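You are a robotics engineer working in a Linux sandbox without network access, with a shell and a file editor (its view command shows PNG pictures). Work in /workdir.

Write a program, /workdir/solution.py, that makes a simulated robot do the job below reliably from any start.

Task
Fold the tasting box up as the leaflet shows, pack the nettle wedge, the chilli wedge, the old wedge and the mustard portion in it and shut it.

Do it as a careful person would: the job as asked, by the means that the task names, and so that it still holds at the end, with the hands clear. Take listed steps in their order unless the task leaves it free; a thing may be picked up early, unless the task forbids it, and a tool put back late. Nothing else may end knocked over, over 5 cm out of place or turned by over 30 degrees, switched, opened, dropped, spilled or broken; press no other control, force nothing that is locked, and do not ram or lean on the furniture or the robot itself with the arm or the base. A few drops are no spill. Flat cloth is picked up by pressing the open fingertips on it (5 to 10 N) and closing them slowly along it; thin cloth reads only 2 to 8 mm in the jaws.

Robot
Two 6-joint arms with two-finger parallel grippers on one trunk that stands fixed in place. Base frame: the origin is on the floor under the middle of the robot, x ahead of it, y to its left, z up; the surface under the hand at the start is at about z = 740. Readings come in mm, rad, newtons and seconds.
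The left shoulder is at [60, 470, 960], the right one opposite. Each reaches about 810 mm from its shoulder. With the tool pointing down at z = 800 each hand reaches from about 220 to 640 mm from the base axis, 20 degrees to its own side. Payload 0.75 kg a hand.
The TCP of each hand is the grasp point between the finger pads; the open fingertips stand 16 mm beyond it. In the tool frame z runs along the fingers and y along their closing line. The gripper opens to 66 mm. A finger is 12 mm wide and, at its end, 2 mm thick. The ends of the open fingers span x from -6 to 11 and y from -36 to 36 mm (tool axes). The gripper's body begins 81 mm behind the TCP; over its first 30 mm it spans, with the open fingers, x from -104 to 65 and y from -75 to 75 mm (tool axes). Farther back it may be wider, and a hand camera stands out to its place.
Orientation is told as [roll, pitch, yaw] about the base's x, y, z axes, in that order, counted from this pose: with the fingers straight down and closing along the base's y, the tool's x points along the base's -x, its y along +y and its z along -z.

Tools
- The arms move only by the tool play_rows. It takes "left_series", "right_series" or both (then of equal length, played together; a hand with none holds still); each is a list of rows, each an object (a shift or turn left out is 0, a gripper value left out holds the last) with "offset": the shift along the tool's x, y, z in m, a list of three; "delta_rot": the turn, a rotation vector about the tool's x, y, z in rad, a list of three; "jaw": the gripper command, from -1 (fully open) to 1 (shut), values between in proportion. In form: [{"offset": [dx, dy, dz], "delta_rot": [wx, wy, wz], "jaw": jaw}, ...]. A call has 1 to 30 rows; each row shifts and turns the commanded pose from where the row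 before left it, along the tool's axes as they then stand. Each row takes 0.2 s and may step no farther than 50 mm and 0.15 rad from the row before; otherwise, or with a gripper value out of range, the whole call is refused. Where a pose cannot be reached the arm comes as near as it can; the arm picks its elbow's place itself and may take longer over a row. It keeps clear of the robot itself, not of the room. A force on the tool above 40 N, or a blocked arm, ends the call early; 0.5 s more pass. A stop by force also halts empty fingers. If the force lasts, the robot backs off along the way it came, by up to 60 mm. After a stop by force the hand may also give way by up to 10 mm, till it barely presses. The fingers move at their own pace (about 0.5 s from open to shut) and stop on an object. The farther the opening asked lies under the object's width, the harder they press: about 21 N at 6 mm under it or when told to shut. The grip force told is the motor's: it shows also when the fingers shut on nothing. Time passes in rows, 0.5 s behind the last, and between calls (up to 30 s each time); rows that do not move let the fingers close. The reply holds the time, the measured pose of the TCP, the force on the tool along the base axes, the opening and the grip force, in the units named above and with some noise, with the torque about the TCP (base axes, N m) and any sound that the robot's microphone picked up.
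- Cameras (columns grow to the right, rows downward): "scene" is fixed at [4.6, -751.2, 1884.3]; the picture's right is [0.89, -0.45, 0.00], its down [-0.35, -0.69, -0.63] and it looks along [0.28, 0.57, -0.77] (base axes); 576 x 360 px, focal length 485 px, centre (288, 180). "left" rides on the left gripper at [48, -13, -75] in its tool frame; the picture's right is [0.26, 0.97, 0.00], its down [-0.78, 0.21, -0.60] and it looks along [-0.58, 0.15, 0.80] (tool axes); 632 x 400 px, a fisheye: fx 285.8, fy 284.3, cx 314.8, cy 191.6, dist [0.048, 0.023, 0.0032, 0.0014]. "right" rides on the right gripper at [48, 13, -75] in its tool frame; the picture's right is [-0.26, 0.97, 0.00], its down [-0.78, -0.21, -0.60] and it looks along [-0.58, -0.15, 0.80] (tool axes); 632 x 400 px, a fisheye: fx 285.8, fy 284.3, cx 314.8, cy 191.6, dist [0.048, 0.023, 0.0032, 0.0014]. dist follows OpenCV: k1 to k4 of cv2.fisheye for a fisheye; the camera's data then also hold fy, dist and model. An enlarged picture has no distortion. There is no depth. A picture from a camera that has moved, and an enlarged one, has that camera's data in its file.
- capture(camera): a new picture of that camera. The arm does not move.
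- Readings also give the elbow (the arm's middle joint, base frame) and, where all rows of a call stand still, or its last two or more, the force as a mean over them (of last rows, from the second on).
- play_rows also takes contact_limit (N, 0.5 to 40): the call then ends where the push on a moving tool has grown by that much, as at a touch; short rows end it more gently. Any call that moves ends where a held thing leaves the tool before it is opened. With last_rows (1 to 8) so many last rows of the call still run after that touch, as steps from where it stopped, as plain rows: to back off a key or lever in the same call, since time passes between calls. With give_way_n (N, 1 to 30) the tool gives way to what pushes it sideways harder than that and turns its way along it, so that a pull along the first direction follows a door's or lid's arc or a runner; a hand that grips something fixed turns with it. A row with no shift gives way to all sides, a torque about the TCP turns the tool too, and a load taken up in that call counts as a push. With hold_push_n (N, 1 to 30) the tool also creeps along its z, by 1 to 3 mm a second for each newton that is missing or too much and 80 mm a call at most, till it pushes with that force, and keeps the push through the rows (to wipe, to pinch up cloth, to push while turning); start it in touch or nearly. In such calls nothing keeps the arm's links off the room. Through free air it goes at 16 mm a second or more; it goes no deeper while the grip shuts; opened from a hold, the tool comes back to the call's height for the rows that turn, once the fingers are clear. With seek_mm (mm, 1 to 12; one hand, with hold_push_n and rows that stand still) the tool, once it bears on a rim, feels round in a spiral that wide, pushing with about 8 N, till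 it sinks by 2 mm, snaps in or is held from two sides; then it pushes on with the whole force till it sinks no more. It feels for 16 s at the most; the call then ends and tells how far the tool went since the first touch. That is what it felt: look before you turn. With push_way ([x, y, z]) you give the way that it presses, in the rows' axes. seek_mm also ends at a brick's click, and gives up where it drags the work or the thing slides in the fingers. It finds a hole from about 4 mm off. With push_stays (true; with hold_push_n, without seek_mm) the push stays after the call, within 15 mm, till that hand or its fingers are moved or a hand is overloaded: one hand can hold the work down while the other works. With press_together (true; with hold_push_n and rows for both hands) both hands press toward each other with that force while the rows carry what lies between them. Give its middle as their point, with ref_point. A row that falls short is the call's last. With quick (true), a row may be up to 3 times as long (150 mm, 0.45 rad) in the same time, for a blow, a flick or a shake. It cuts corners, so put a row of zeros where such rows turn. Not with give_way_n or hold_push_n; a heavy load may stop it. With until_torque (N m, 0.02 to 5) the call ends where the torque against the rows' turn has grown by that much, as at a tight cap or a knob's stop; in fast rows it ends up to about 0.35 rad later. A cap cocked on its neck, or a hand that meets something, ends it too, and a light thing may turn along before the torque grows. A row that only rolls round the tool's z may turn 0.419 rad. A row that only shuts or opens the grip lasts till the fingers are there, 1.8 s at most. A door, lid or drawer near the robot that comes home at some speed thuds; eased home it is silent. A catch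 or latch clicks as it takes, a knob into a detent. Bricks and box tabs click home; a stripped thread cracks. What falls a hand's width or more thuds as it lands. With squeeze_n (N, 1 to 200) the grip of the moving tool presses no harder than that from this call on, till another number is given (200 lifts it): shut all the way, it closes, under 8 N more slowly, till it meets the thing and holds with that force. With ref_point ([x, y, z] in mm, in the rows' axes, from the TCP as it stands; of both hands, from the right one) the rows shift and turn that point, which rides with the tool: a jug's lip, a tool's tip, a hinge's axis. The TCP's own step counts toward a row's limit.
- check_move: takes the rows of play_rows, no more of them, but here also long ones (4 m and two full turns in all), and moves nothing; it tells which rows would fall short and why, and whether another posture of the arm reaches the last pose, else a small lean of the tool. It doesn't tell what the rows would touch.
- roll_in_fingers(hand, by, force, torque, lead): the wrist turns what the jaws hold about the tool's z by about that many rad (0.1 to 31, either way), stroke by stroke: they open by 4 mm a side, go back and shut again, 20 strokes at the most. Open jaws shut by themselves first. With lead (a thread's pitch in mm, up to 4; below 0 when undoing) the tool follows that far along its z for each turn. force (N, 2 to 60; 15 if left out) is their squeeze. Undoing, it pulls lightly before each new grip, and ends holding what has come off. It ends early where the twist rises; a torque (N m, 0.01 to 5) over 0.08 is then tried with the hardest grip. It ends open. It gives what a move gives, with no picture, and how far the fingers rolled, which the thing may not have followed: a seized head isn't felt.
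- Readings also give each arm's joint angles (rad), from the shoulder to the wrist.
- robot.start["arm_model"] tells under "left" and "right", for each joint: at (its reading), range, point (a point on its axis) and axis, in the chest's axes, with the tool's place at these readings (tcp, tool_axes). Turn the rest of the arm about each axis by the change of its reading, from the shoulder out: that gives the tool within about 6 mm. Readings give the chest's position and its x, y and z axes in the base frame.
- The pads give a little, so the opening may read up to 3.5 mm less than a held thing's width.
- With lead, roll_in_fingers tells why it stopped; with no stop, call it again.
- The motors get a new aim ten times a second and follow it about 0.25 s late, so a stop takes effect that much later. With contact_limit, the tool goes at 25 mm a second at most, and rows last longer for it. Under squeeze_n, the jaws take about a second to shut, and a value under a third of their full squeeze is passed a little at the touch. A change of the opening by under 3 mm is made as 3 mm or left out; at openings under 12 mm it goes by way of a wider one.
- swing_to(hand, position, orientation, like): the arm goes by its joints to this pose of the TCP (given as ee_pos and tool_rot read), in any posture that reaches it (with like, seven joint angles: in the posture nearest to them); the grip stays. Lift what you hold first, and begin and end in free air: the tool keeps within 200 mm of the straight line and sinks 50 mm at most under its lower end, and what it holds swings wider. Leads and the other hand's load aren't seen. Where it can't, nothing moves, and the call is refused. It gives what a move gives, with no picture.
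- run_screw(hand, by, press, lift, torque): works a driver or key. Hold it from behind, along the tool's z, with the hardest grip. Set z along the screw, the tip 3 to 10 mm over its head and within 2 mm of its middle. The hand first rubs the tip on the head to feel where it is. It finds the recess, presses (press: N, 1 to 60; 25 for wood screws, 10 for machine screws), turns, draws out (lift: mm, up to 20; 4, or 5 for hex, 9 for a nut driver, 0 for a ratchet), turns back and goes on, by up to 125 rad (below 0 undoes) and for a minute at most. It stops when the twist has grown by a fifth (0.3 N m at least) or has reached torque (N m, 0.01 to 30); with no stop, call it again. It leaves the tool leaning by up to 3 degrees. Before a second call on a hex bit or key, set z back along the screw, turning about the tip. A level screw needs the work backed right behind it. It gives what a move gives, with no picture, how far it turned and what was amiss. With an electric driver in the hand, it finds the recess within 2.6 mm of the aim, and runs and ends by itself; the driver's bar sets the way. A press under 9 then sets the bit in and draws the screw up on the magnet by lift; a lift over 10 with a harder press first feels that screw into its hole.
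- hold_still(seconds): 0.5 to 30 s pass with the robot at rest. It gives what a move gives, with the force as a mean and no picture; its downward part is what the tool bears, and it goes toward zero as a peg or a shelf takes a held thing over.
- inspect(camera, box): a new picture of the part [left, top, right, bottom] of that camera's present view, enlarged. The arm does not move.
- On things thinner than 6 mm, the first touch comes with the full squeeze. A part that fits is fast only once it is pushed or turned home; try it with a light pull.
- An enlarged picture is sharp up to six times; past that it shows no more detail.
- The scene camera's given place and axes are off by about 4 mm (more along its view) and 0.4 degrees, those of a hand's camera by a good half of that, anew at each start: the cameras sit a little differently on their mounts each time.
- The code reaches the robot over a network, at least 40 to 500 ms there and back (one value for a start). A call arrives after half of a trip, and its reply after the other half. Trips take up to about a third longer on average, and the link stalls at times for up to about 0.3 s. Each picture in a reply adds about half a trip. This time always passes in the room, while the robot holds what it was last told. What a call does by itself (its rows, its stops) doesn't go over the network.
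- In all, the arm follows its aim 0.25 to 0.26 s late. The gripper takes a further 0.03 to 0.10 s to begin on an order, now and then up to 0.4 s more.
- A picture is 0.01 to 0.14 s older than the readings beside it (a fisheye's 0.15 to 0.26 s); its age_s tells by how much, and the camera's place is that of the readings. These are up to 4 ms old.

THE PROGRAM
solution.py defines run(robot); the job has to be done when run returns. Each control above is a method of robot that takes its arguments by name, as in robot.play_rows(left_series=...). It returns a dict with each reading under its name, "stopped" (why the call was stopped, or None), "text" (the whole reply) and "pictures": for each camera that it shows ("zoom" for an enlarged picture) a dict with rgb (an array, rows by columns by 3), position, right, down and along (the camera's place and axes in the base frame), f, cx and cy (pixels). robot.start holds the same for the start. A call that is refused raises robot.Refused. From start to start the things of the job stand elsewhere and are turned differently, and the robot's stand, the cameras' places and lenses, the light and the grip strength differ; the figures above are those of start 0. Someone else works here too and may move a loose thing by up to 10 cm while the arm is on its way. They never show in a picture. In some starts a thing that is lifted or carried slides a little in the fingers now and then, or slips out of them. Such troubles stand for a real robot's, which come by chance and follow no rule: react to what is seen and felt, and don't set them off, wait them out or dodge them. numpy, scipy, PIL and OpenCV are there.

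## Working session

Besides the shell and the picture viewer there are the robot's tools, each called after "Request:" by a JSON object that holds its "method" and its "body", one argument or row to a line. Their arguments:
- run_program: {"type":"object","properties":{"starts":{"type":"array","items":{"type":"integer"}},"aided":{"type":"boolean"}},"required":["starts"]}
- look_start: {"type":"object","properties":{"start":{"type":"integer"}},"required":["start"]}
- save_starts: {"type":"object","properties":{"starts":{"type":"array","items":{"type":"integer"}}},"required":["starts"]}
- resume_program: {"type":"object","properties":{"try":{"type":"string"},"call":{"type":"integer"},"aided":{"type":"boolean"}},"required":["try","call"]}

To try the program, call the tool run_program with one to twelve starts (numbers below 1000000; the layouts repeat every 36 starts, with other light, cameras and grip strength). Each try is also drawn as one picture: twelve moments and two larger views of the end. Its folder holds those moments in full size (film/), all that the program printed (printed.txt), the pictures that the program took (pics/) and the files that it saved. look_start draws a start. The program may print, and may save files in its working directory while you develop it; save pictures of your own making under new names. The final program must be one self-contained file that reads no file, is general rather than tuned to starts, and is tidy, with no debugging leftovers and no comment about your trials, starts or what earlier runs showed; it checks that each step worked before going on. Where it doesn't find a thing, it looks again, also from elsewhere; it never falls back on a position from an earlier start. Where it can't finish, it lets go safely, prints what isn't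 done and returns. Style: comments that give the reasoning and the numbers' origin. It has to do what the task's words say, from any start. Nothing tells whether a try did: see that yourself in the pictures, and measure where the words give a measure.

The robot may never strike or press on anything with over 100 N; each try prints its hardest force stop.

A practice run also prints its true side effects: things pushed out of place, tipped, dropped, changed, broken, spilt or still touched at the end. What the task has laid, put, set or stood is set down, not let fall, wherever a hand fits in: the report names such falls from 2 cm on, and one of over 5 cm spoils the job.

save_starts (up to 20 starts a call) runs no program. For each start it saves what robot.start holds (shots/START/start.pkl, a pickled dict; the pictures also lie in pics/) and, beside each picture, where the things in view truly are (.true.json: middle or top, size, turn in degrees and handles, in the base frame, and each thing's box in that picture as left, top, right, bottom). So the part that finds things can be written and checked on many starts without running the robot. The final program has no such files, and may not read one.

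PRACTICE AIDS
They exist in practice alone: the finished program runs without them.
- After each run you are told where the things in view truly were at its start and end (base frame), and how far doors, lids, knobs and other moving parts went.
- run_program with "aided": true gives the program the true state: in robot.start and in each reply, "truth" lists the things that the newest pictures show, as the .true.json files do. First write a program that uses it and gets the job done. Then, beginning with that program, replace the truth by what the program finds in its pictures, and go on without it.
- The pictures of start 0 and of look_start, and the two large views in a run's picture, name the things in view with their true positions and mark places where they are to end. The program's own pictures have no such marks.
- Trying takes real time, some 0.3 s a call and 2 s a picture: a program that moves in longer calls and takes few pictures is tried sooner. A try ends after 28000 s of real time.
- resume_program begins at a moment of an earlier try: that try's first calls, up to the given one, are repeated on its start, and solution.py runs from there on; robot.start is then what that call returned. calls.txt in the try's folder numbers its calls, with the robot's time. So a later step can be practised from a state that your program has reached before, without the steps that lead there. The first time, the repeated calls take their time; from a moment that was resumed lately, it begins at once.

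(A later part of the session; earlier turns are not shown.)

```bash
cd /workdir; cat dev/src/70_job.py dev/src/80_run.py; cat dev/exp/e47.py; cat dev/exp/whole.py; diff dev/old/src_087/60_fold.py dev/src/60_fold.py
```

```text
# ---------------------------------------------------------------------------------------------
# The job
# ---------------------------------------------------------------------------------------------

# The places of the box at which both hands reach all that a part of the work needs.
TRAY_PLACE, PACK_PLACE, LID_PLACE, SHUT_PLACE = vec(400, 60, 0), vec(350, 210, 0), vec(400, 150, 0), vec(385, 0, 0)
LOCKED = {"top": 88, "inner": 92, "near front ear": 90, "far front ear": 90}


class Job:
    """The steps of the job. A crease springs back to 0.66 * (angle - 15) degrees, so each free
    panel is bent to about 155 degrees to stay square, and every step ends with a look at it."""

    def __init__(self, rig):
        self.rig = rig
        self.box = self.packer = self.place = None

    def attempt(self, act, *arguments):
        """Do something to the box, and take the hands off it whether that works or not."""
        try:
            act(*arguments)
            self.box.release()
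        except Trouble as why:
            log('   STOPPED', why)
            self.box.holder = None
            self.rig.back_off()

    def until(self, done, act, tries, failure, guesses=({},), **ranges):
        """Act and look until a test passes. `ranges` are those of the creases that the act moves."""
        for count in range(tries):
            if done():
                return
            if act != self.slide:
                self.keep_within(16)
            self.attempt(act, count)
            self.box.see(guesses, **ranges)
        if not done():
            raise Trouble(failure)

    def slide(self, _):
        self.box.slide(self.place)

    def keep_within(self, margin):
        """Slide the box back if it, or a point 200 mm out on it, is so far from its place."""
        self.until(lambda: np.abs((self.box.shape.place - self.place) * (1, 1, 200)).max() < margin,
                   self.slide, 6, "the box would not slide into place")

    def bring(self, place, middle, margin):
        self.place, self.box.middle = place, middle
        self.keep_within(margin)

    def for_arm(self, hand, place):
        """A place, shifted by the error of the foot of the arm whose reach it tests."""
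        return place + np.r_[self.rig.arms[hand].error[6:8], 0]

    def swept(self, goal, angles):
        """The outlines that the box covers on its way to a place."""
        steps = [outlines(Shape(place, angles)) for place in np.linspace(self.box.shape.place, goal, 5)[1:]]
        return [np.vstack(panel) for panel in zip(*steps)]

    def prepare(self):
        self.box = Folder(self.rig, self.rig.calibrate())
        self.packer = Packer(self.box)
        goal = self.for_arm("left", TRAY_PLACE)
        # The left hand lies low beyond the blank's end when it lifts the front wall.
        hand = apply(flat(*goal), [(u, v, 0) for u in (-30, 30) for v in (200, 262)])
        tray = apply(flat(*self.for_arm("left", PACK_PLACE)), PANELS["floor"].corners)
        self.packer.clear(self.swept(goal, {}) + [hand, tray])
        self.box.shape = self.rig.find(self.box.shape)
        self.bring(goal, 0, 5)

    def stand_up(self, name, hand, lift, push, top, least, **others):
        """Fold a side, wing or flap. `lift` and `push` are where to hold, and where along the crease to work."""
        box, pushed = self.box, []

        def fold(count):
            # The pushing pad is sure to catch an edge that stands at 11 degrees, and mostly one at 8.
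            least_start = 20 if count - 1 in pushed else 11 if count < 3 else 8
            if box.angle(name) < least_start:
                box.hold(hand, lift[0], jaw=56, press=26)
                box.start_fold(name, lift[1])
            else:
                pushed.append(count)
                box.hold(hand, push[0], press=24)
                box.push_over(name, push[1], top + 4 * (box.angle(name) > 45))

        self.until(lambda: box.angle(name) > least, fold, 14, f"the {name} would not stay up", **{name: (-3, 110)}, **others)

    def sides(self):
        for where in ("far", "near"):
            self.stand_up(where + " side", "right", ((0, -15), 70), ((0, 22), 43), 152, 82,
                          **{f"{where} {end} ear": (-60, 20) for end in ("front", "back")})

    def ears(self):
        box, sides = self.box, {"far side": (70, 100), "near side": (70, 100)}
        # The back ears are bent farther and for longer: nothing pushes them square afterwards.
        for end, hand, spot, jaw, top, dwell in (("back", "left", (0, 50), 60, 163, 6), ("front", "right", (0, -35), 50, 160, 1)):
            ears = [f"{where} {end} ear" for where in ("far", "near")]

            def fold(_):
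                box.hold(hand, spot, jaw=jaw, tilt=22, press=22)
                for ear in ears:
                    if box.angle(ear) < 70:
                        box.fold_ear(ear, top, dwell)
                for side in sides if end == "front" else ():
                    box.nudge(side)

            self.until(lambda: min(map(box.angle, ears)) > 70, fold, 3, f"the {end} ears would not stay in",
                       **sides, **dict.fromkeys(ears, (-40, 120)))

    def front(self):
        box, rig = self.box, self.rig

        def lift(_):
            box.hold("right", (0, -35), jaw=50, tilt=22)
            box.lift_edge("front", 109.5)

        def roll():
            clicks = rig.clicks
            box.hold("right", (0, -35), jaw=50, tilt=22)
            if box.roll_front():
                box.press_top(0)
            if rig.clicks > clicks:
                box.shape.angles.update(LOCKED, front=89.5)
                box.fixed = list(LOCKED)

        for _ in range(4):
            self.until(lambda: box.angle("front") > 6, lift, 10, "the front wall would not lift", front=(-3, 45))
            checkpoint(self, f'edge{_}')
            self.attempt(roll)
            if box.fixed:
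                box.see(front=(40, 95))
            else:
                box.see([{"front": 6, "top": 0, "inner": 0}, {"front": 50, "top": 40, "inner": 10}, {"front": 50, "top": 55, "inner": 50}],
                        front=(-3, 70), top=(0, 70), inner=(0, 70))
            # A wall that is not locked springs back to 50 degrees; a locked one may read 10 too low.
            if box.fixed and box.angle("front") > 70:
                box.shape.angles["front"] = 89.5
                return
            box.fixed = []
        raise Trouble("the inner wall's tabs would not click home")

    def pack(self):
        goal = self.for_arm("left", PACK_PLACE)
        self.packer.clear(self.swept(goal, self.box.shape.angles))
        self.bring(goal, -110, 8)
        for name in PORTIONS:
            self.packer.pack(name)

    def wings(self):
        self.bring(self.for_arm("right", LID_PLACE), -225, 8)
        for where in ("far", "near"):
            self.stand_up(where + " wing", "left", ((0, -195), -280), ((0, -232), -255), 157, 85)
        # The flap is left short of square, so that it will spring against the front wall.
        self.stand_up("flap", "left", ((0, -195), 0), ((0, -240), 0), 125, 55)

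    def shut(self):
        box = self.box

        def turned():
            return box.angle("back") + box.angle("lid")

        def lift(_):
            box.pinch_front()
            box.tuck_ear(1)
            box.tuck_ear(-1)
            box.raise_lid()

        def close(_):
            if turned() < 166:
                box.push_lid()
                if not box.tuck_flap():
                    return
            box.press_lid()

        self.bring(SHUT_PLACE, -50, 10)
        checkpoint(self, 'back')
        self.until(lambda: turned() > 14, lift, 3, "the lid would not lift", back=(0, 60), lid=(-6, 40))
        checkpoint(self, 'raised')
        self.until(lambda: turned() > 174, close, 4, "the lid would not stay shut",
                   [{"back": 88, "lid": 92, "flap": 88}, {"back": 82, "lid": 58, "flap": 45},
                    {"back": 50, "lid": 52, "flap": 45}, {"back": 25, "lid": 0}],
                   back=(15, 90), lid=(-6, 96), flap=(0, 100))


def run(robot):
    rig = Rig(robot)
    job = Job(rig)
    steps = [("make room for the blank", job.prepare), ("fold the sides up", job.sides),
             ("fold the ears in", job.ears), ("lock the front wall", job.front),
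             ("pack the portions", job.pack), ("fold the wings and the flap in", job.wings),
             ("shut the lid", job.shut)]
    try:
        while steps:
            steps[0][1]()
            checkpoint(job, steps[0][1].__name__)
            del steps[0]
        print("The box is folded, packed and shut.")
    except Exception as why:
        log(traceback.format_exc()[-600:])
        print(f"Not done: {', '.join(name for name, _ in steps)} ({why}).")
    for retreat in [rig.back_off] * bool(steps) + [rig.rest]:
        try:
            retreat()
        except (Trouble, robot.Refused) as why:
            print(f"The hands could not be taken right out of the way ({why}).")
CK = '/workdir/runs/087_start53/ck_raised.pkl'
def run(robot):
    job, ex = restore(robot, CK); rig = job.rig; box = job.box
    job.bring = globals()["checkpoint"] = lambda *a: None
    job.shut()
    snap(rig, 'end', box.shape.frame)
    print('DONE', tr(rig))
_run = run
Rig.watch = False
def run(robot):
    tap = Tap(robot)
    try: _run(tap)
    finally:
        class R: robot = tap
        r = tap.capture(camera='scene'); print('END', r.get('time_s'), tap.n, tr(R))
395c395
<     def behind_lid(self, back, lid, along=58, jaw=66, clear=0, force=0, brace=0):
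---
>     def behind_lid(self, back, lid, along=58, jaw=66, clear=0, force=0):
404c404
<         return T, jaw, force * move[:3, 2] + brace * axes[:, 1]
---
>         return T, jaw, force * move[:3, 2] + axes[:, 1] * (force > 2)
411c411
<         rig, at, back, lid = self.rig, self.behind_lid, self.angle("back"), self.angle("lid")
---
>         rig, at, back = self.rig, self.behind_lid, self.angle("back")
415,417c415,419
<         if lid < 25:
<             way = [(back + 5, 3, 150), (max(50, back + 8), 6, 140), (65, 10, 115), (78, 12, 90), (90, 15, 58)]
<             first = at(back, 0, 150, 0, clear=25)[0]
---
>         if self.angle("lid") < 25:
>             first, jaw = at(back, 0, 150, 0, clear=25)[0], 0
>             way = [at(*step, 0, force=1) for step in (
>                 (back + 5, 3, 150), (max(50, back + 8), 6, 140), (65, 10, 115), (78, 12, 90), (90, 15, 58))]
>             way += [at(90, 15, 58, wide, force=2) for wide in range(11, 67, 11)] + [at(90, 25, force=2)]
419,422c421,424
<             # A lid that has been down before tips too readily, so it is pushed next to its crease.
<             way = [(angle, lid, 15) for angle in np.linspace(back, 90, 4)] + [(90, 55, 58)]
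<             first = at(back, lid, 15, 0, clear=25)[0]
<         rig.travel("right", pose((0, -80, 120)) @ first, pose((0, -80, 0)) @ first, jaw=0)
---
>             # A lid that has been down before tips too readily, so the lower finger pushes the wall.
>             first, jaw = pose((0, -85, -12)) @ at(90, 35)[0], 66
>             way = [pose((0, -35, -10)) @ at(90, 35)[0]]
>         rig.travel("right", pose((0, -60, 120)) @ first, pose((0, -60, 0)) @ first, jaw=jaw)
424,427c426
<         rig.go("right", *[at(*step, 0, force=1) for step in way], step=10)
<         dev_lid(self, 'upright')
<         rig.go("right", *[at(*way[-1], jaw, force=2) for jaw in range(11, 67, 11)],
<                *[at(90, angle, force=2) for angle in range(way[-1][1], 56, 10)], step=6)
---
>         rig.go("right", *way, *[at(90, angle, force=2) for angle in (35, 45, 55)], step=8)
430a430,437
>     def feel_lid(self):
>         """The lid's angle, by the right hand's upper finger. The lower one, on the back wall,
>         tells how far the box has slid."""
>         F = self.shape.frame @ crease((0, -96.5, 0), V)
>         (v, _, z), slid = self.finger("right", F, 1), max(self.finger("right", F, -1)[0] + 2, 0)
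>         self.shape = Shape(self.shape.on_table((0, slid, 0)), self.shape.angles)
>         return deg(np.arctan2(v - slid - CARD / 2, z - 53 - CARD / 2)) + 1.5
> 
432,433c439,440
<         """Bend the flap in with the left hand while the right one brings the lid down, and keeps
<         the box from sliding. True if the flap has gone in, and not landed on the front wall.
---
>         """Bend the flap in with the left hand while the right one brings the lid down. True if
>         the flap has got inside the front wall; the right hand then still holds the lid.
435c442,444
<         The flap's edge only clears that wall from 97 degrees on; at 110 it has 10 mm to spare.
---
>         The flap's edge passes that wall's top with the lid at 75 degrees. It only clears it from
>         97 degrees on; at 110 it has 10 mm to spare. As it moves 3 mm for each degree of the lid,
>         the left finger goes by the angle felt, or it would slip off the edge.
437c446
<         rig, start = self.rig, self.angle("flap")
---
>         rig, start, lid = self.rig, self.angle("flap"), self.feel_lid()
439c448
<         def on_flap(lid, flap, along=34, clear=1.5, force=0):
---
>         def on_flap(lid, flap, clear=1.5, force=0):
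442c451
<             return tip_at(apply(move, (0, -332.7 - along, -clear)), R), 0, force * move[:3, 2]
---
>             return tip_at(apply(move, (0, -332.7 - 24, -clear)), R), 0, force * move[:3, 2]
444c453
<         above = on_flap(55, start, clear=25)[0]
---
>         above = on_flap(lid, start, clear=25)[0]
447,457c456,461
<         rig.go("left", *[on_flap(55, flap) for flap in np.linspace(start, max(start, 68), 4)], step=8)
<         for lid, *flap in ((61, 80, 32), (67, 93, 32), (71, 104, 32), (74, 110, 32), (78, 110, 28), (83, 106, 16)):
<             force = min(4, (lid - 55) / 4)
<             rig.go_both([on_flap(lid, *flap, force=force)], [self.behind_lid(90, lid, force=3, brace=force)], step=5)
<             dev_lid(self, f'{lid}/{flap[0]}')
<         # A flap on top of the wall bears 19 N before it buckles, and gets a third of this force.
<         for force in (4, 7, 10, 13):
<             rig.go("right", self.behind_lid(90, 85, force=force, brace=2), step=5)
<             dev_lid(self, f'down {force}')
<             inside = self.finger("right", self.shape.frame @ crease(NONE, V))[2] < 63
<             if inside:
---
>         rig.go("left", *[on_flap(lid, flap) for flap in np.linspace(start, max(start, 70), 4)], step=8)
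>         force, expected = 3.0, lid
>         for _ in range(18):
>             lid = self.feel_lid()
>             dev_lid(self, f'felt {lid:.0f} f{force:.0f}')
>             if lid > 78.5:
458a463,469
>             force, expected = np.clip(force + 0.8 * (expected - lid), 3, 15), lid + 3.5
>             flap = np.interp(lid + 4, (55, 70), (75, 114))
>             rig.go_both([on_flap(min(lid + 4, 81), flap, force=np.clip((lid - 45) / 4, 1, 3.5))],
>                         [self.behind_lid(90, lid + 5, force=force)], step=5)
>         else:
>             # The lid goes up again first, so that the flap does not spring out under its push.
>             rig.go("right", self.behind_lid(90, 45), backed(self.behind_lid(90, 45)[0], 70), step=8)
461,464c472,473
<         T = rig.arms["right"].tool()
<         rig.go("right", T, backed(T, 8), backed(T, 70), step=10)
<         dev_lid(self, 'off')
<         return inside
---
>         dev_lid(self, 'left off')
>         return lid > 78.5
467,468c476,477
<         """Press the lid down until it is level with the walls, and no farther: nothing stops it
<         there. It is the flap, springing against the front wall, that then keeps it shut."""
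---
>         """Press the lid level with the walls, and hold it while its creases creep. It is the flap,
>         springing against the front wall, that then keeps it shut."""
470,475c479,487
<         rig.travel("right", self.behind_lid(90, 72, 135, 0, clear=25)[0], jaw=0)
<         rig.go("right", self.behind_lid(90, 83, 135, 0), step=8)
<         for lid, force in ((85, 2), (87, 2), (88, 2), (89, 2), (90, 2), (90, 4), (90, 6), (90, 8)):
<             rig.go("right", self.behind_lid(90, lid, 135, 0, force=force), step=5)
<             dev_lid(self, f'press {lid} {force}')
<             if not 59 < arm.tip()[2] - TABLE < 76:
---
>         if arm.tip()[2] > TABLE + 120:
>             rig.travel("right", backed(self.behind_lid(90, 70)[0], 70), jaw=66)
>             rig.go("right", self.behind_lid(90, 70), step=15)
>         # The back wall leans back by 2 degrees afterwards, so the lid goes that far past level. The
>         # flap then meets the floor; it bears 19 N before it buckles, and gets a third of this force.
>         for force in (6, 8, 10, 12, 14, 16):
>             rig.go("right", self.behind_lid(90, 91, force=force), step=5)
>             dev_lid(self, f'down {force}')
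>             if self.feel_lid() > 91.5:
477,479d488
<         # The creases creep for about ten seconds, and pull less afterwards.
<         T = arm.tool()
<         rig.go("right", (T, 0, -1 * UP))
482c491,493
<         rig.go("right", T, raised(T, 10), raised(T, 80), step=10)
---
>         T = arm.tool()
>         rig.go("right", T, backed(T, 8), backed(T, 70), step=10)
>         dev_lid(self, 'off')
```

```bash
cd /workdir; cat dev/src/20_arm.py | sed -n 1,400p; cat dev/src/50_robot.py
```

```text
# ---------------------------------------------------------------------------------------------
# The arms
# ---------------------------------------------------------------------------------------------

HANDS = ("left", "right")
OTHER = {"left": "right", "right": "left"}
TOOL_DOWN = np.diag([-1.0, 1.0, -1.0])      # the tool's axes at roll = pitch = yaw = 0
UPPER_ARM = vec(59.5, 0, 300)               # link lengths, from robot.start["arm_model"]
FOREARM, WRIST_TO_TCP = 300.0, 199.8
Q_MIN = vec(-3.054, -1.815, 0.035, -3.054, -1.833, -3.054)
Q_MAX = vec(3.054, 1.222, 3.107, 3.054, 2.199, 3.054)
TIP = vec(2.5, 0, 16)                       # middle of the shut fingertips, in the tool frame
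# Each joint sags under the weight that it bears, and stops short of its command by its friction,
# which grows with that weight. The numbers are fitted to the joints' readings in free air; with
# them in the command, the tool's error falls from 8 mm to 1 mm.
WEIGHTS = vec(2.26 / 300, 4.66 / 300, 1.0)            # of elbow, wrist (per mm) and hand
SAG = rad([0, 0.13, 0.13, 0.45, 0.33, 0])             # per unit of their moment
FRICTION, FRICTION_BY_SAG = rad([0.26, 0.16, 0.17, 0.07, 0.05, 0.31]), 0.47
STIFFNESS = 1000 * vec(90, 265, 240, 55, 100, 30)     # N mm per rad, from pressing on a table


def about_y(a):
    c, s = np.cos(a), np.sin(a)
    return np.array([[c, 0, s], [0, 1, 0], [-s, 0, c]])


def about_z(a):
    c, s = np.cos(a), np.sin(a)
    return np.array([[c, -s, 0], [s, c, 0], [0, 0, 1]])


class Arm:
    """Kinematics and state of one arm.

    `nominal` poses are those that the robot reads and is commanded in. True poses follow from
    them by `error`: six joint offsets, the pose of the arm's foot and that of its camera.
    """

    def __init__(self, name, start):
        self.name = name
        self.side = 1 if name == "left" else -1
        self.shoulder = vec(60, 470 * self.side, 960)
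        self.signs = vec(-self.side, 1, 1, -self.side, 1, -self.side)
        self.error = np.zeros(18)
        self.read(start)
        self.mount = inverse(self.nominal(self.q)) @ camera_pose(start["pictures"][name])
        self.bias = np.zeros(6)             # what the command has to make up for besides sag
        self.jaw = 66.0
        self.restart(self.nominal(self.q), self.q)

    def restart(self, command, aim):
        self.command = command              # the pose that the robot adds the next row to
        self.aim = aim                      # where the joints are meant to be
        self.push = np.zeros(3)             # the force that the fingertips are meant to push with
        self.strain = np.zeros(6)           # how far the command lies beyond the aim for that
        self.way = np.zeros(6)              # the way each joint last went, -1 to 1

    def read(self, reply):
        name = self.name
        R = Rotation.from_euler("xyz", reply[name + "_tool_rot"]).as_matrix() @ TOOL_DOWN
        joints = np.array(reply[name + "_joint angles"])[[0, 1, 3, 4, 5, 6]] * self.signs
        # The pose is read more finely than the joints, but fixes them badly near a singularity.
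        q = self.joints_for(pose(reply[name + "_ee_pos"], R), joints)
        self.q = q if q is not None and np.abs(q - joints).max() < 0.005 else joints
        self.width = reply[name + "_gripper_width"]
        self.force = np.array(reply[name + "_wrist_force"])

    def links(self, q):
        """Elbow, wrist and the tool's axes."""
        A = about_z(q[0]) @ about_y(q[1])
        B = A @ about_y(q[2])
        elbow = self.shoulder + A @ UPPER_ARM
        return elbow, elbow + B[:, 2] * FOREARM, B @ about_z(q[3]) @ about_y(q[4]) @ about_z(q[5])

    def nominal(self, q):
        _, wrist, R = self.links(q)
        return pose(wrist + R[:, 2] * WRIST_TO_TCP, R)

    def joints_for(self, T, near):
        """Elbow-up joints for a nominal pose, the wrist as near as can be to `near`."""
        w = T[:3, 3] - WRIST_TO_TCP * T[:3, 2] - self.shoulder
        upper, crook = np.linalg.norm(UPPER_ARM), np.arctan2(UPPER_ARM[0], UPPER_ARM[2])
        c = (w @ w - upper ** 2 - FOREARM ** 2) / (2 * upper * FOREARM)
        if abs(c) > 1:
            return None
        bend = np.arccos(c)
        q1 = np.arctan2(w[1], w[0])
        q2 = (np.arctan2(np.hypot(w[0], w[1]), w[2]) - crook
              - np.arctan2(FOREARM * np.sin(bend), upper + FOREARM * c))
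        q3 = bend + crook
        M = (about_z(q1) @ about_y(q2 + q3)).T @ T[:3, :3]
        both = [vec(q1, q2, q3, np.arctan2(s * M[1, 2], s * M[0, 2]),
                    s * np.arccos(np.clip(M[2, 2], -1, 1)), np.arctan2(s * M[2, 1], -s * M[2, 0]))
                for s in (1, -1)]
        return both[0] if near is None else min(both, key=lambda q: np.abs(q - near).sum())

    def tool(self, q=None, error=None):
        """The tool's true pose."""
        e = self.error if error is None else error
        return small(e[6:12], self.shoulder) @ self.nominal((self.q if q is None else q) + rad(e[:6]))

    def camera(self, q, error=None):
        e = self.error if error is None else error
        return self.tool(q, e) @ self.mount @ small(e[12:])

    def tip(self):
        return apply(self.tool(), TIP)

    def solve(self, T, near=None):
        """The joints, as they are read, that put the tool truly at T; None if there are none."""
        offsets = rad(self.error[:6])
        q = self.joints_for(inverse(small(self.error[6:12], self.shoulder)) @ T,
                            None if near is None else near + offsets)
        if q is None:
            return None
        q = q - offsets
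        # With the elbow straighter than 0.2 rad, the allowance for friction would be out of reach.
        fits = (q > Q_MIN + 0.03).all() and (q < Q_MAX - 0.03).all() and q[2] > 0.4
        return q if fits else None

    def loads(self, q, push):
        """How far the joints give under the arm's weight, and under a push of the fingertips."""
        def energies(q):
            elbow, wrist, R = self.links(q)
            tip = wrist + R @ (TIP + UP * WRIST_TO_TCP)
            return vec(WEIGHTS @ (elbow[2], wrist[2], R[2, 2]), tip @ push)

        slopes = (np.array([energies(q + d) for d in np.eye(6) * 1e-4]) - energies(q)) / 1e-4
        return slopes[:, 0] * SAG, slopes[:, 1] / STIFFNESS

    def idle(self, q):
        """The command that keeps the joints at q, with no push."""
        return self.nominal(q + self.loads(q, NONE)[0] + self.bias)

    def row(self, q, jaw=None, push=None):
        """The row that takes the joints to q, and pushes there. It moves the book-keeping on."""
        self.push = np.zeros(3) if push is None else push
        sag, strain = self.loads(q, self.push)
        self.way = np.clip(self.way + (q + strain - self.aim - self.strain) / rad(0.08), -1, 1)
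        self.aim, self.strain = q, strain
        friction = FRICTION + FRICTION_BY_SAG * np.abs(sag + strain)
        command = self.nominal(q + sag + strain + friction * self.way + self.bias)
        # A row may be 50 mm and 0.15 rad long; the next one makes up for what is cut off.
        command = between(self.command, command, 1 / max(1, *np.divide(gap(self.command, command), (49, 0.147))))
        step = inverse(self.command) @ command
        self.command = command
        row = {"offset": (step[:3, 3] / 1000).tolist(), "delta_rot": turn_of(step[:3, :3]).tolist()}
        if jaw is not None and jaw != self.jaw:
            self.jaw = jaw
            row["jaw"] = float(np.clip(1 - jaw / 33, -1, 1))
        return row


# ---------------------------------------------------------------------------------------------
# Moving and looking
# ---------------------------------------------------------------------------------------------

def grip_axes(pointing, closing):
    """The tool's axes with the fingers pointing one way and closing along (nearly) another."""
    z = unit(pointing)
    y = unit(closing - z * (np.asarray(closing) @ z))
    return np.stack([np.cross(y, z), y, z], 1)


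def hand_axes(lean=(0, 0), roll=0.0):
    """The tool's axes, with its body leaning toward x and y by so many degrees. At a roll of 0
    the jaws close along y and the bulky camera mount sticks out toward x; at 90, toward y."""
    return turn(rad([-lean[1], lean[0], 0])) @ about_z(rad(roll)) @ TOOL_DOWN


def tip_at(point, R, tip=TIP):
    """The tool's pose that puts a point of the fingers at a point."""
    return pose(np.asarray(point, float) - R @ tip, R)


def raised(T, height):
    return pose(UP * height) @ T


def backed(T, distance):
    """The pose T, drawn back along the fingers."""
    return T @ pose(-UP * distance)


class Rig:
    """The robot, with its errors taken out."""

    def __init__(self, robot):
        self.robot = robot
        self.arms = {hand: Arm(hand, robot.start) for hand in HANDS}
        self.scene_picture = robot.start["pictures"]["scene"]
        self.scene = camera_pose(self.scene_picture)
        self.time, self.clicks = 0.0, 0
        self.adrift = set()         # the hands whose command is only roughly known

    def note(self, reply):
        for arm in self.arms.values():
            arm.read(reply)
        self.time = reply["time_s"]
        self.clicks += sum(line.count("click") for line in reply["text"].splitlines() if line.startswith("heard"))
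        return reply

    def swing(self, hand, q):
        """Go to the joints q through free air. Afterwards the robot's own command is known exactly."""
        arm = self.arms[hand]
        goal = arm.idle(q)
        angles = Rotation.from_matrix(goal[:3, :3] @ TOOL_DOWN).as_euler("xyz")
        like = np.insert(q * arm.signs, 2, 0.0)
        self.note(self.robot.swing_to(hand=hand, position=goal[:3, 3].tolist(),
                                      orientation=angles.tolist(), like=like.tolist()))
        arm.restart(goal, q)
        self.adrift.discard(hand)

    def anchor(self, hand):
        """A stop leaves a hand's command somewhere near its measured pose, so it is set anew.
        The robot refuses that while the hands are close together."""
        arm = self.arms[hand]
        try:
            self.swing(hand, arm.q)
        except self.robot.Refused:
            arm.restart(arm.idle(arm.q), arm.q)
            self.adrift.add(hand)

    def play(self, tracks, carrying=False, **options):
        """Play one track of (joints, jaw, push) for each hand named; a shorter one waits at its end."""
        stops = 0
        while True:
            count = max(len(track) for track in tracks.values())
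            tracks = {hand: track + track[-1:] * (count - len(track)) for hand, track in tracks.items()}
            series = {hand + "_series": [self.arms[hand].row(*step) for step in track[:30]]
                      for hand, track in tracks.items()}
            reply = self.note(self.robot.play_rows(**series, **options))
            why = reply["stopped"] or "".join(str(reply[key]) for key in reply if "out of reach" in key)
            if not why and count <= 30:
                return reply
            if not why:
                tracks = {hand: track[30:] for hand, track in tracks.items()}
                continue
            held = {hand: [(arm.aim, None, arm.push)] for hand, arm in self.arms.items()}
            for hand, arm in self.arms.items():
                arm.jaw = None
                self.anchor(hand)
            # Card that gives way between the jaws is taken for a thing that has dropped out.
            stops += 1
            if carrying or "left the tool" not in why or stops > 8:
                raise Stopped(why)
            row = int(re.search(r"row (\d+)", why).group(1)) - 1
            rest = {**held, **{hand: track[row:] for hand, track in tracks.items()}}
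            tracks = {hand: [(self.arms[hand].q, None, track[0][2] * share) for share in (0.35, 0.7)] + track
                      for hand, track in rest.items()}

    def track(self, hand, goals, step=30.0, jaw=None):
        """Joints along straight lines through the goals, `step` mm of the fingertips to a row.

        A goal is a pose, or a pose with the jaws' opening and the force to push with there.
        """
        arm = self.arms[hand]
        q, shift = arm.aim, pose(TIP)
        last, pushed, track = arm.tool(q) @ shift, arm.push, []
        for goal in goals:
            goal, opening, push = goal if isinstance(goal, tuple) else (goal, jaw, np.zeros(3))
            goal = goal @ shift
            distance, angle = gap(last, goal)
            count = int(np.ceil(max(distance / step, angle / 0.11, np.linalg.norm(push - pushed) / 4, 1)))
            for s in np.arange(1, count + 1) / count:
                before, q = q, arm.solve(between(last, goal, s) @ inverse(shift), q)
                if q is None:
                    raise Trouble(f"the {hand} hand cannot reach {np.round(goal[:3, 3])}")
                # With the wrist nearly straight, a short step can be a long way for its joints.
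                parts = int(np.abs(q - before).max() / 0.2) + 1
                track += [(before + (q - before) * (i + 1) / parts, opening, pushed + s * (push - pushed))
                          for i in range(parts)]
            last, pushed = goal, push
        return track

    def joint_track(self, hand, poses, jaw=None):
        """Joints moving evenly through the poses: for free air, where it never meets a limit."""
        arm = self.arms[hand]
        last, track = arm.aim, []
        for goal in poses:
            q = arm.solve(goal)
            if q is None:
                raise Trouble(f"the {hand} hand cannot reach {np.round(goal[:3, 3])}")
            way = [arm.nominal(last + (q - last) * s) for s in np.linspace(0, 1, 13)]
            distance, angle = 12 * np.max([gap(a, b) for a, b in zip(way, way[1:])], 0)
            count = max(1, int(np.ceil(max(distance / 35, angle / 0.11, np.abs(q - last).max() / 0.15))))
            track += [(last + (q - last) * (i + 1) / count, jaw, NONE) for i in range(count)]
            last = q
        return track

    def travel(self, hand, *poses, jaw=None):
        return self.play({hand: self.joint_track(hand, poses, jaw)})

    def go(self, hand, *poses, step=30.0, jaw=None, **options):
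        return self.play({hand: self.track(hand, poses, step, jaw)}, **options)

    def go_both(self, left, right, step=30.0):
        return self.play({"left": self.track("left", left, step), "right": self.track("right", right, step)})

    def settle(self, hand, within=1.0, tries=4):
        """In free air, close in on the pose last aimed at, and learn the sag from what is left."""
        arm = self.arms[hand]
        for _ in range(tries):
            if np.linalg.norm(arm.tip() - apply(arm.tool(arm.aim), TIP)) < within:
                break
            miss = arm.aim - arm.q
            # A joint that has to go on the way it came only needs a little more command; one that
            # has to go back has to cross its whole band of friction.
            arm.way = np.where(np.abs(miss) > rad(0.1), np.sign(miss), arm.way)
            arm.bias = np.clip(arm.bias + 0.5 * miss, -rad(1), rad(1))
            self.play({hand: [(arm.aim, None, NONE)] * 2})

    def back_off(self):
        """Open both hands a little, and draw them back along their fingers."""
        for hand, arm in self.arms.items():
            T, wide = arm.tool(), min(arm.width + 20, 66)
            self.play({hand: [(arm.q, wide, NONE)] * 4}, squeeze_n=200)
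            for way_out in (backed(T, 70), backed(T, 35), raised(T, 50)):
                if arm.solve(way_out) is not None:
                    self.travel(hand, way_out)
                    break

    def look(self, *hands):
        """Views from the hands' cameras, once the arms are at rest."""
        for hand in sorted(self.adrift):
            self.anchor(hand)
        self.note(self.robot.hold_still(seconds=0.5))
        return [View(self.robot.capture(camera=arm.name)["pictures"][arm.name], arm.camera(arm.q), arm.mount)
                for arm in map(self.arms.get, hands)]

    def overview(self, points=None):
        """A view from the scene camera, enlarged to the points if there are any."""
        if points is None:
            return View(self.robot.capture(camera="scene")["pictures"]["scene"], self.scene)
        px = View(self.scene_picture, self.scene).project(np.asarray(points))
        size = self.scene_picture["rgb"].shape[1::-1]
        low = np.clip(px.min(0) - 9, 0, np.subtract(size, 40))
        high = np.clip(px.max(0) + 9, low + 40, size)
        reply = self.robot.inspect(camera="scene", box=[int(v) for v in (*low, *high)])
        return View(reply["pictures"]["zoom"], self.scene)

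    def rest_pose(self, hand):
        """High up on the hand's own side, out of the scene camera's way."""
        return tip_at((330, 400 * self.arms[hand].side, 960), TOOL_DOWN)

    def rest(self):
        self.play({hand: self.joint_track(hand, [self.rest_pose(hand)]) for hand in HANDS})

    def make_way(self, hand):
        """Take the other hand out of the middle."""
        other = OTHER[hand]
        if abs(self.arms[other].tip()[1]) < 300:
            self.travel(other, self.rest_pose(other))

    def calibration_poses(self, hand, blank):
        """Poses over the blank that move every joint and keep much of the outline in view."""
        arm = self.arms[hand]
        middle = apply(blank, (0, 40 if hand == "left" else -190, 0))
        poses = []
        # Tips' shift out from the robot and toward the hand's side, height, tilt toward the
        # other side, tilt away from the robot, and roll of the hand (degrees).
        for out, aside, height, across, away, roll in (
                (-70, 30, 190, 0, -15, 0), (-20, 60, 150, 35, -15, 30), (-60, 40, 110, 45, 0, 80),
                (10, 20, 130, 35, 10, 110), (-30, 20, 170, 10, 10, 60), (-90, -60, 120, 20, -20, 20),
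                (-60, -40, 90, 35, -10, -35), (-20, -20, 140, 30, 10, -90), (-90, 50, 100, 5, -25, -30)):
            point = middle + (out, aside * arm.side, height)
            point[0] = np.clip(point[0], 310, 470)
            R = turn(rad([-across * arm.side, -away, 0])) @ about_z(rad(roll) * arm.side) @ TOOL_DOWN
            for _ in range(12):
                q = arm.solve(tip_at(point, R))
                if q is not None and q[2] > 0.6:
                    poses.append(tip_at(point, R))
                    break
                point += 15 * unit((arm.shoulder - point) * (1, 1, 0))
        return poses

    def close_ups(self, shape):
        """Two enlarged scene views, one of each half of the box."""
        corners = shape.corners()
        v = apply(inverse(shape.frame), corners)[:, 1]
        return [self.overview(part) for part in (corners[v > -160], corners[v < -90])]

    def find(self, shape, turns=60):
        """The box, wherever it may be, from the scene camera."""
        score, shape = search(self.overview(), shape, turns)
        if score < 0.35:
            raise Trouble("the box is not to be seen")
        return refine(self.close_ups(shape), shape, {}, (24, 12, 6, 3, 3))

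    def calibrate(self):
        """Learn the arms' and cameras' errors from views of the flat blank; gives its place."""
        for hand in HANDS:
            self.swing(hand, self.arms[hand].solve(self.rest_pose(hand)))
        for _ in range(3):
            blank = self.find(Shape((400, 0, 0)))
            shots = [(None, None, lock_on(view, blank)) for view in self.close_ups(blank)]
            for hand, arm in self.arms.items():
                for T in self.calibration_poses(hand, blank.frame):
                    self.travel(hand, T)
                    view, = self.look(hand)
                    shots.append((hand, arm.q, lock_on(view, blank)))
                self.travel(hand, self.rest_pose(hand))
            # The views only belong together if nobody has moved the blank meanwhile.
            if np.abs((self.find(blank).place - blank.place) * (1, 1, 300)).max() > 1.5:
                continue
            shots = [shot for shot in shots if shot[2] is not None]
            given = camera_pose(self.scene_picture)
            misfit, self.scene, place = adjust(self.arms, shots, given, blank.place)
            shots = [shot for shot, m in zip(shots, misfit) if m < 0.8]
            if all(sum(shot[0] == hand for shot in shots) >= 5 for hand in HANDS):
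                misfit, self.scene, place = adjust(self.arms, shots, given, place)
                log('cal', len(shots), np.round(np.array(misfit) * 100), [np.round(a.error, 1) for a in self.arms.values()])
                return Shape(place)
        raise Trouble("the arms could not be calibrated on the blank")
```

```bash
cd /workdir; cat dev/src/90_dev.py; cat dev/build.sh; cat dev/exp/d1.py; cat dev/exp/e48.py; ls runs/092_start63 | head -30
```

```text
# ======================= DEV ONLY =======================
import pickle, json, os
np.set_printoptions(precision=1, suppress=True, linewidth=220)
class Tap:
    def __init__(s, robot): s._r = robot; s.n = 0; s.last = robot.start; s.start = robot.start; s.Refused = robot.Refused; s.truth = {}; s.log = []; s.verbose = False
    def __getattr__(s, name):
        f = getattr(s._r, name)
        def call(**k):
            s.n += 1
            r = f(**k)
            if 'left_ee_pos' in r: s.last = r
            for t in r.get('truth') or []: s.truth[t['name'].replace('tasting box ', '')] = dict(t, n=s.n)
            snd = [l for l in r['text'].split('\n') if 'sound' in l.lower() or 'heard' in l.lower() or 'click' in l.lower()]
            if snd or r['stopped']: print('   call', s.n, name, snd, r['stopped'])
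            if 'out of reach' in r['text']: print('   call', s.n, [l for l in r['text'].split('\n') if 'truth' not in l and 'joint' not in l][:12], {a: b for a, b in k.items()} if s.verbose else '')
            return r
        return call
def checkpoint(obj, name, **extra):
    rig = getattr(obj, 'rig', obj); tap = rig.robot; rig.robot = None
    import sys, types; m = types.ModuleType(__name__); m.__dict__.update(globals()); sys.modules[__name__] = m
    pk = getattr(obj, 'packer', None); keep = pk and pk.views
    if pk: pk.views = []
    pickle.dump((obj, tap.n, extra), open(f'ck_{name}.pkl', 'wb')); rig.robot = tap
    if pk: pk.views = keep
    print(f'CHECKPOINT {name} call {tap.n}')
def restore(robot, path):
    class U(pickle.Unpickler):
        def find_class(s, m, n): return globals()[n] if n in globals() and 'numpy' not in m else super().find_class(m, n)
    obj, n, extra = U(open(path, 'rb')).load(); rig = getattr(obj, 'rig', obj); rig.robot = Tap(robot); rig.robot.n = n; rig.mute = False; rig.adrift = getattr(rig, 'adrift', set())
    for a in rig.arms.values():
        if not hasattr(a, 'strain'): a.strain = np.zeros(6)
        if not hasattr(a, 'bias'): a.bias = np.zeros(6)
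        if not hasattr(a, 'push'): a.push = np.zeros(3)
    return obj, extra
SHORT = {'right side': 'nS', 'left side': 'fS', 'right front ear': 'nFE', 'left front ear': 'fFE', 'right back ear': 'nBE', 'left back ear': 'fBE', 'front wall': 'FW', 'wall top': 'WT', 'inner wall': 'IW', 'back wall': 'BW', 'lid': 'LID', 'right lid wing': 'nW', 'left lid wing': 'fW', 'lid flap': 'FL'}
def tr(rig):
    t = rig.robot.truth; b = t.get('tasting box')
    return (f"box {b['centre']} {(b['yaw'])%360-180:.0f} t{b['tilt']} " if b else '') + ' '.join(f"{v}={t[k]['now']:.0f}" + ('' if t[k]['n'] == rig.robot.n else '?') for k, v in SHORT.items() if k in t and abs(t[k]['now']) > 0.5)
def snap(rig, name, B, lo=(-170, -200, 0), hi=(170, 230, 130)):
    pts = apply(B, [(a, b, c) for a in (lo[0], hi[0]) for b in (lo[1], hi[1]) for c in (lo[2], hi[2])])
    v = rig.overview(pts); im = np.clip(v.rgb[..., ::-1], 0, 255).astype('u1').copy()
    cv2.putText(im, name, (4, 16), 0, 0.55, (0, 255, 255), 1); cv2.imwrite(f'snap_{rig.robot.n:04d}.png', im)
    return v
def st(rig, hand, B, tag=''):
    a = rig.arms[hand]; Bi = inverse(B)
    print(tag, hand[0], 'aim', apply(Bi, apply(a.tool(a.aim), TIP)), 'tip', apply(Bi, a.tip()), 'w', a.width, 'F', B[:3, :3].T @ a.force, tr(rig))
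TRUE = {'right side': 'near side', 'left side': 'far side', 'right front ear': 'near front ear', 'left front ear': 'far front ear', 'right back ear': 'near back ear', 'left back ear': 'far back ear', 'front wall': 'front', 'wall top': 'top', 'inner wall': 'inner', 'back wall': 'back', 'lid': 'lid', 'right lid wing': 'near wing', 'left lid wing': 'far wing', 'lid flap': 'flap'}
def true_angles(rig):
    t = rig.robot.truth; return {v: t[k]['now'] for k, v in TRUE.items() if k in t}
def hand_boxes(jaw):
    b = [('rail', (-22, -75, -98), (22, 75, -73)), ('mount', (-118, -25, -138), (-25, 25, -95)), ('cam', (20, -30, -97), (65, 30, -70)), ('wrist', (-35, -40, -230), (35, 40, -98))]
    for s in (1, -1):
        for z0, z1 in ((8, 16), (-2, 8), (-15, -2), (-30, -15), (-45, -30), (-73, -45)):
            f = min(1, (16 - (0.6 * z0 + 0.4 * z1)) / 73); y = sorted((s * jaw / 2, s * (jaw / 2 + 2 + 25 * f)))
            b.append(('finger' if z1 > -40 else 'fbase', (-4 - 26 * f, y[0], z0), (10 + 20 * f, y[1], z1)))
    return [n for n, _, _ in b], np.array([l for _, l, _ in b], float), np.array([h for _, _, h in b], float)
_G = np.array([(a, b, c) for a in np.linspace(0, 1, 5) for b in np.linspace(0, 1, 5) for c in np.linspace(0, 1, 5) if sum(x in (0, 1) for x in (a, b, c)) >= 2])
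def hand_points(jaw):
    n, lo, hi = hand_boxes(jaw); return np.repeat(n, len(_G)), (lo[:, None] + (hi - lo)[:, None] * _G).reshape(-1, 3)
def to_hand(T, jaw, P):
    n, lo, hi = hand_boxes(jaw); Q = apply(inverse(T), P)[:, None]; d = np.maximum(lo - Q, Q - hi)
    return n, np.linalg.norm(np.maximum(d, 0), axis=2) + np.minimum(d.max(2), 0)
def panel_points(B, angles):
    M = folded(angles); names, P = [], []
    for k, p in PANELS.items():
        c = p.corners + UP * 1.4
        if abs((M[k][2, 2]) - 1) < 1e-3 and abs(M[k][2, 3]) < 1: continue
        e = np.vstack([np.linspace(a, b, int(np.linalg.norm(b - a) / 6) + 2) for a, b in zip(c, np.roll(c, -1, 0))])
        e = np.vstack([e] + [c.mean(0) + (e[::2] - c.mean(0)) * f for f in (0.75, 0.5, 0.25)])
        P.append(apply(B @ M[k], e)); names += [k] * len(e)
    return np.array(names), (np.vstack(P) if P else np.zeros((0, 3)))
def clearances(rig, state, B=None, angles=None):
    """state: hand -> (q, jaw, push)"""
    out = {}; T = {h: rig.arms[h].tool(state[h][0]) for h in HANDS}
    def put_(k, d): out[k] = min(out.get(k, 999), d)
    for h, o in (HANDS, HANDS[::-1]):
        n, P = hand_points(state[h][1]); P = apply(T[h], P)
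        m, d = to_hand(T[o], state[o][1], P); i, j = np.unravel_index(d.argmin(), d.shape); put_(f'{h[0]}.{n[i]}-{o[0]}.{m[j]}', d.min())
        body = n != 'finger'; i = P[body, 2].argmin(); put_(f'{h[0]}.{n[body][i]}-table', P[body, 2].min() - TABLE)
        a = rig.arms[h]; C = apply(a.nominal(state[h][0] + sum(a.loads(state[h][0], state[h][2]))), hand_points(state[h][1])[1])
        put_(f'{h[0]}-platform', np.maximum(C[:, 0] - 180, C[:, 2] - 840).min())
        d = (590 + 0.577 * (P[:, 2] - TABLE) - P[:, 0]) * 0.866 + 999 * (np.abs(P[:, 1]) > 340); put_(f'{h[0]}.{n[d.argmin()]}-leaflet', d.min())
        q = state[h][0]; m = deg(np.minimum(q - Q_MIN, Q_MAX - q)); put_(f'{h[0]}-q{m.argmin() + 1}', m.min()); put_(f'{h[0]}-singular', abs(deg(q[4])))
        put_(f'{h[0]}-reach', 606 - np.linalg.norm(a.links(state[h][0])[1] - a.shoulder))
        if angles:
            pn, PP = panel_points(B, angles)
            if len(PP):
                m, d = to_hand(T[h], state[h][1], PP); d = d[:, [k != 'finger' for k in m]]; m = [k for k in m if k != 'finger']
                i, j = np.unravel_index(d.argmin(), d.shape); put_(f'{h[0]}.{m[j]}-{pn[i]}', d.min())
    return out
WORST = {}
_play = Rig.play
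def _checked(self, tracks, **options):
    if getattr(self, 'watch', True) and isinstance(self.robot, Tap):
        worst = {}; st_ = {h: (a.aim, a.width if a.jaw is None else a.jaw, a.push) for h, a in self.arms.items()}
        B = truthB(self) if 'tasting box' in self.robot.truth else None; ang = true_angles(self) if B is not None else None
        if B is None: B, ang = getattr(self, 'devB', None), getattr(self, 'devang', None)
        for i in range(max(len(t) for t in tracks.values())):
            for h, t in tracks.items():
                s = t[min(i, len(t) - 1)]; st_[h] = (s[0], st_[h][1] if s[1] is None else s[1], s[2] if len(s) > 2 and s[2] is not None else np.zeros(3))
            for k, d in clearances(self, st_, B, ang).items(): worst[k] = min(worst.get(k, 999), d)
        for k, d in worst.items(): WORST[k] = min(WORST.get(k, 999), d)
        bad = {k: round(d) for k, d in worst.items() if d < (3 if 'finger' in k else 4 if '-q' in k or 'sing' in k else 10)}
        if bad and not getattr(self, 'mute', False) and bad != getattr(self, 'lastbad', None): print('   !! call', self.robot.n + 1, bad)
        self.lastbad = bad
    return _play(self, tracks, **options)
Rig.play = _checked
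def shot(rig, hand, name=''):
    im = rig.robot.capture(camera=hand)['pictures'][hand]['rgb'][..., ::-1].copy()
    cv2.putText(im, name, (4, 16), 0, 0.55, (0, 255, 255), 1); cv2.imwrite(f'snap_{rig.robot.n:04d}.png', im)
import traceback, sys
def guarded(f):
    def g(robot):
        try: f(robot)
        except Exception as e: print('EXC', repr(e), [(x.name, x.lineno) for x in traceback.extract_tb(sys.exc_info()[2])][1:])
    return g
def quiet(f):
    """prints go to log.txt, so that the tool's reply stays short"""
    def g(robot):
        out = sys.stdout; sys.stdout = open('log.txt', 'w', buffering=1)
        try: guarded(f)(robot)
        finally: sys.stdout = out
        print(open('log.txt').read()[-200:].split('\n', 1)[-1])
    return g
log = print
def short(k): return {v: SHORT[t] for t, v in TRUE.items()}.get(k, k)
def dev_seen(f, views, shape, ranges):
    rig = f.rig; t = true_angles(rig); n = rig.robot.n
    print(f'SEE {n} {shape.values([])} n{shape.support}', ' '.join(f"{short(k)}={a:.0f}" + (f"({t[k]:.0f})" if k in t else '') for k, a in shape.angles.items() if k not in f.fixed), tr(rig)[:32] if t else '')
    pickle.dump(dict(views=[(v.lens, v.T, cv2.imencode('.png', np.clip(v.raw, 0, 255).astype('u1'))[1]) for v in views], before=(f.shape.place, f.shape.angles), after=(shape.place, shape.angles), ranges=ranges, fixed=list(f.fixed), truth=t), open(f'see_{n:04d}.pkl', 'wb'))
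def dev_note(f, hand, F, tag):
    rig = f.rig; a, b = f.finger(hand, F, -1), f.finger(hand, F, 1); t = rig.robot.truth
    ch = ' '.join(f"{v}={t[k]['now']:.0f}" for k, v in SHORT.items() if k in t and t[k]['n'] == rig.robot.n and abs(t[k]['now'] - f.angle(TRUE[k])) > 2.5 and (not getattr(f, 'only', None) or v in f.only))
    print(f"  {tag}: in({a[0]:.1f},{a[2]:.1f}) out({b[0]:.1f},{b[2]:.1f}) g{rig.robot.last.get(hand + '_grasp_force', 0):.0f} F{F[:3, :3].T @ felt(rig.arms[hand])} {ch}" + (f" TILT{t['tasting box']['tilt']}" if t.get('tasting box', {}).get('tilt', 0) > 1 else ''))
def felt(a):
    J = np.stack([a.loads(a.q, d)[1] for d in np.eye(3)], 1)
    w = STIFFNESS / STIFFNESS.max()
    return np.linalg.lstsq(J * w[:, None] ** 0.5, (a.aim + a.strain - a.q) * w ** 0.5, rcond=None)[0]
_vinit = View.__init__
def _vi(self, picture, T, mount=None): _vinit(self, picture, T, mount); self.raw = picture['rgb']
View.__init__ = _vi
def truthB(rig):
    b = rig.robot.truth['tasting box']; return flat(b['centre'][0], b['centre'][1], rad(b['yaw'] - 180))
def dev_item(rig, name, hand):
    t = rig.robot.truth.get(name)
    if not t: return ''
    return f"tip {rig.arms[hand].tip()} true {t['centre']} y{t['yaw']} t{t['tilt']}" + ('' if t['n'] == rig.robot.n else '?')
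def dev_lid(box, tag):
    rig = box.rig; F = box.shape.frame; b = rig.robot.truth.get('tasting box', {'centre': [], 'tilt': ''})
    print(' ', tag, 'L', box.finger('left', F)[1:], rig.arms['left'].force[1:], 'R', *[box.finger('right', F @ crease(NONE, V), k)[::2] for k in (1, -1)], rig.arms['right'].force[1:], 'box', b['centre'][:2], b['tilt'],
          ' '.join(f"{SHORT[k]}={t['now']:.0f}" + ('' if t['n'] == rig.robot.n else '?') for k, t in rig.robot.truth.items() if k in ('lid', 'back wall', 'lid flap')))
#!/bin/bash
cd /workdir; cat dev/src/*.py $1 > solution.py; echo 'run = quiet(run)' >> solution.py; python3 -m py_compile solution.py
def run(robot):
    base = {**LOCKED, 'front': 90, 'near side': 90, 'far side': 90, 'near back ear': 92, 'far back ear': 92, 'near wing': 93, 'far wing': 93, 'flap': 62}
    global dev_lid
    for place in ((385, 0, 0), (370, 15, 0.05), (400, 15, -0.05), (370, -15, 0)):
      for ang in ({'back': 22, 'lid': 10}, {'back': 52, 'lid': 57}):
        print('==', place, ang)
        f = fresh(place, {**base, **ang}); f.middle = -50; f.withdraw(); f.rig.devang = None; f.rig.wide0 = 0
        def dev_lid(b, tag):
            if place[1] == 0: F = b.shape.frame @ crease(NONE, V); print('  ', tag, *[b.finger('right', F, k)[::2] for k in (1, -1)], b.finger('left', F)[::2])
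        f.push_lid(); print(f.tuck_flap()); f.press_lid(); f.withdraw()
CK = '/workdir/runs/087_start53/ck_raised.pkl'
def run(robot):
    job, ex = restore(robot, CK); rig = job.rig; box = job.box
    job.bring = globals()["checkpoint"] = lambda *a: None
    real = Folder.press_lid; n = [0]
    def fake(self):
        n[0] += 1
        if n[0] > 1: return real(self)
        T = rig.arms['right'].tool(); rig.go('right', T, backed(T, 8), backed(T, 70), step=10); dev_lid(self, 'FAKE off')
    Folder.press_lid = fake
    job.shut()
    snap(rig, 'end', box.shape.frame)
    print('DONE', tr(rig))
calls.txt
ck_back.pkl
ck_ears.pkl
ck_edge0.pkl
ck_front.pkl
ck_pack.pkl
ck_prepare.pkl
ck_raised.pkl
ck_sides.pkl
ck_wings.pkl
film
film.png
log.txt
pics
printed.txt
see_0109.pkl
see_0118.pkl
see_0137.pkl
see_0163.pkl
see_0197.pkl
see_0221.pkl
see_0247.pkl
see_0284.pkl
see_0305.pkl
see_0332.pkl
see_0349.pkl
see_0367.pkl
see_0421.pkl
see_0444.pkl
see_0448.pkl
```

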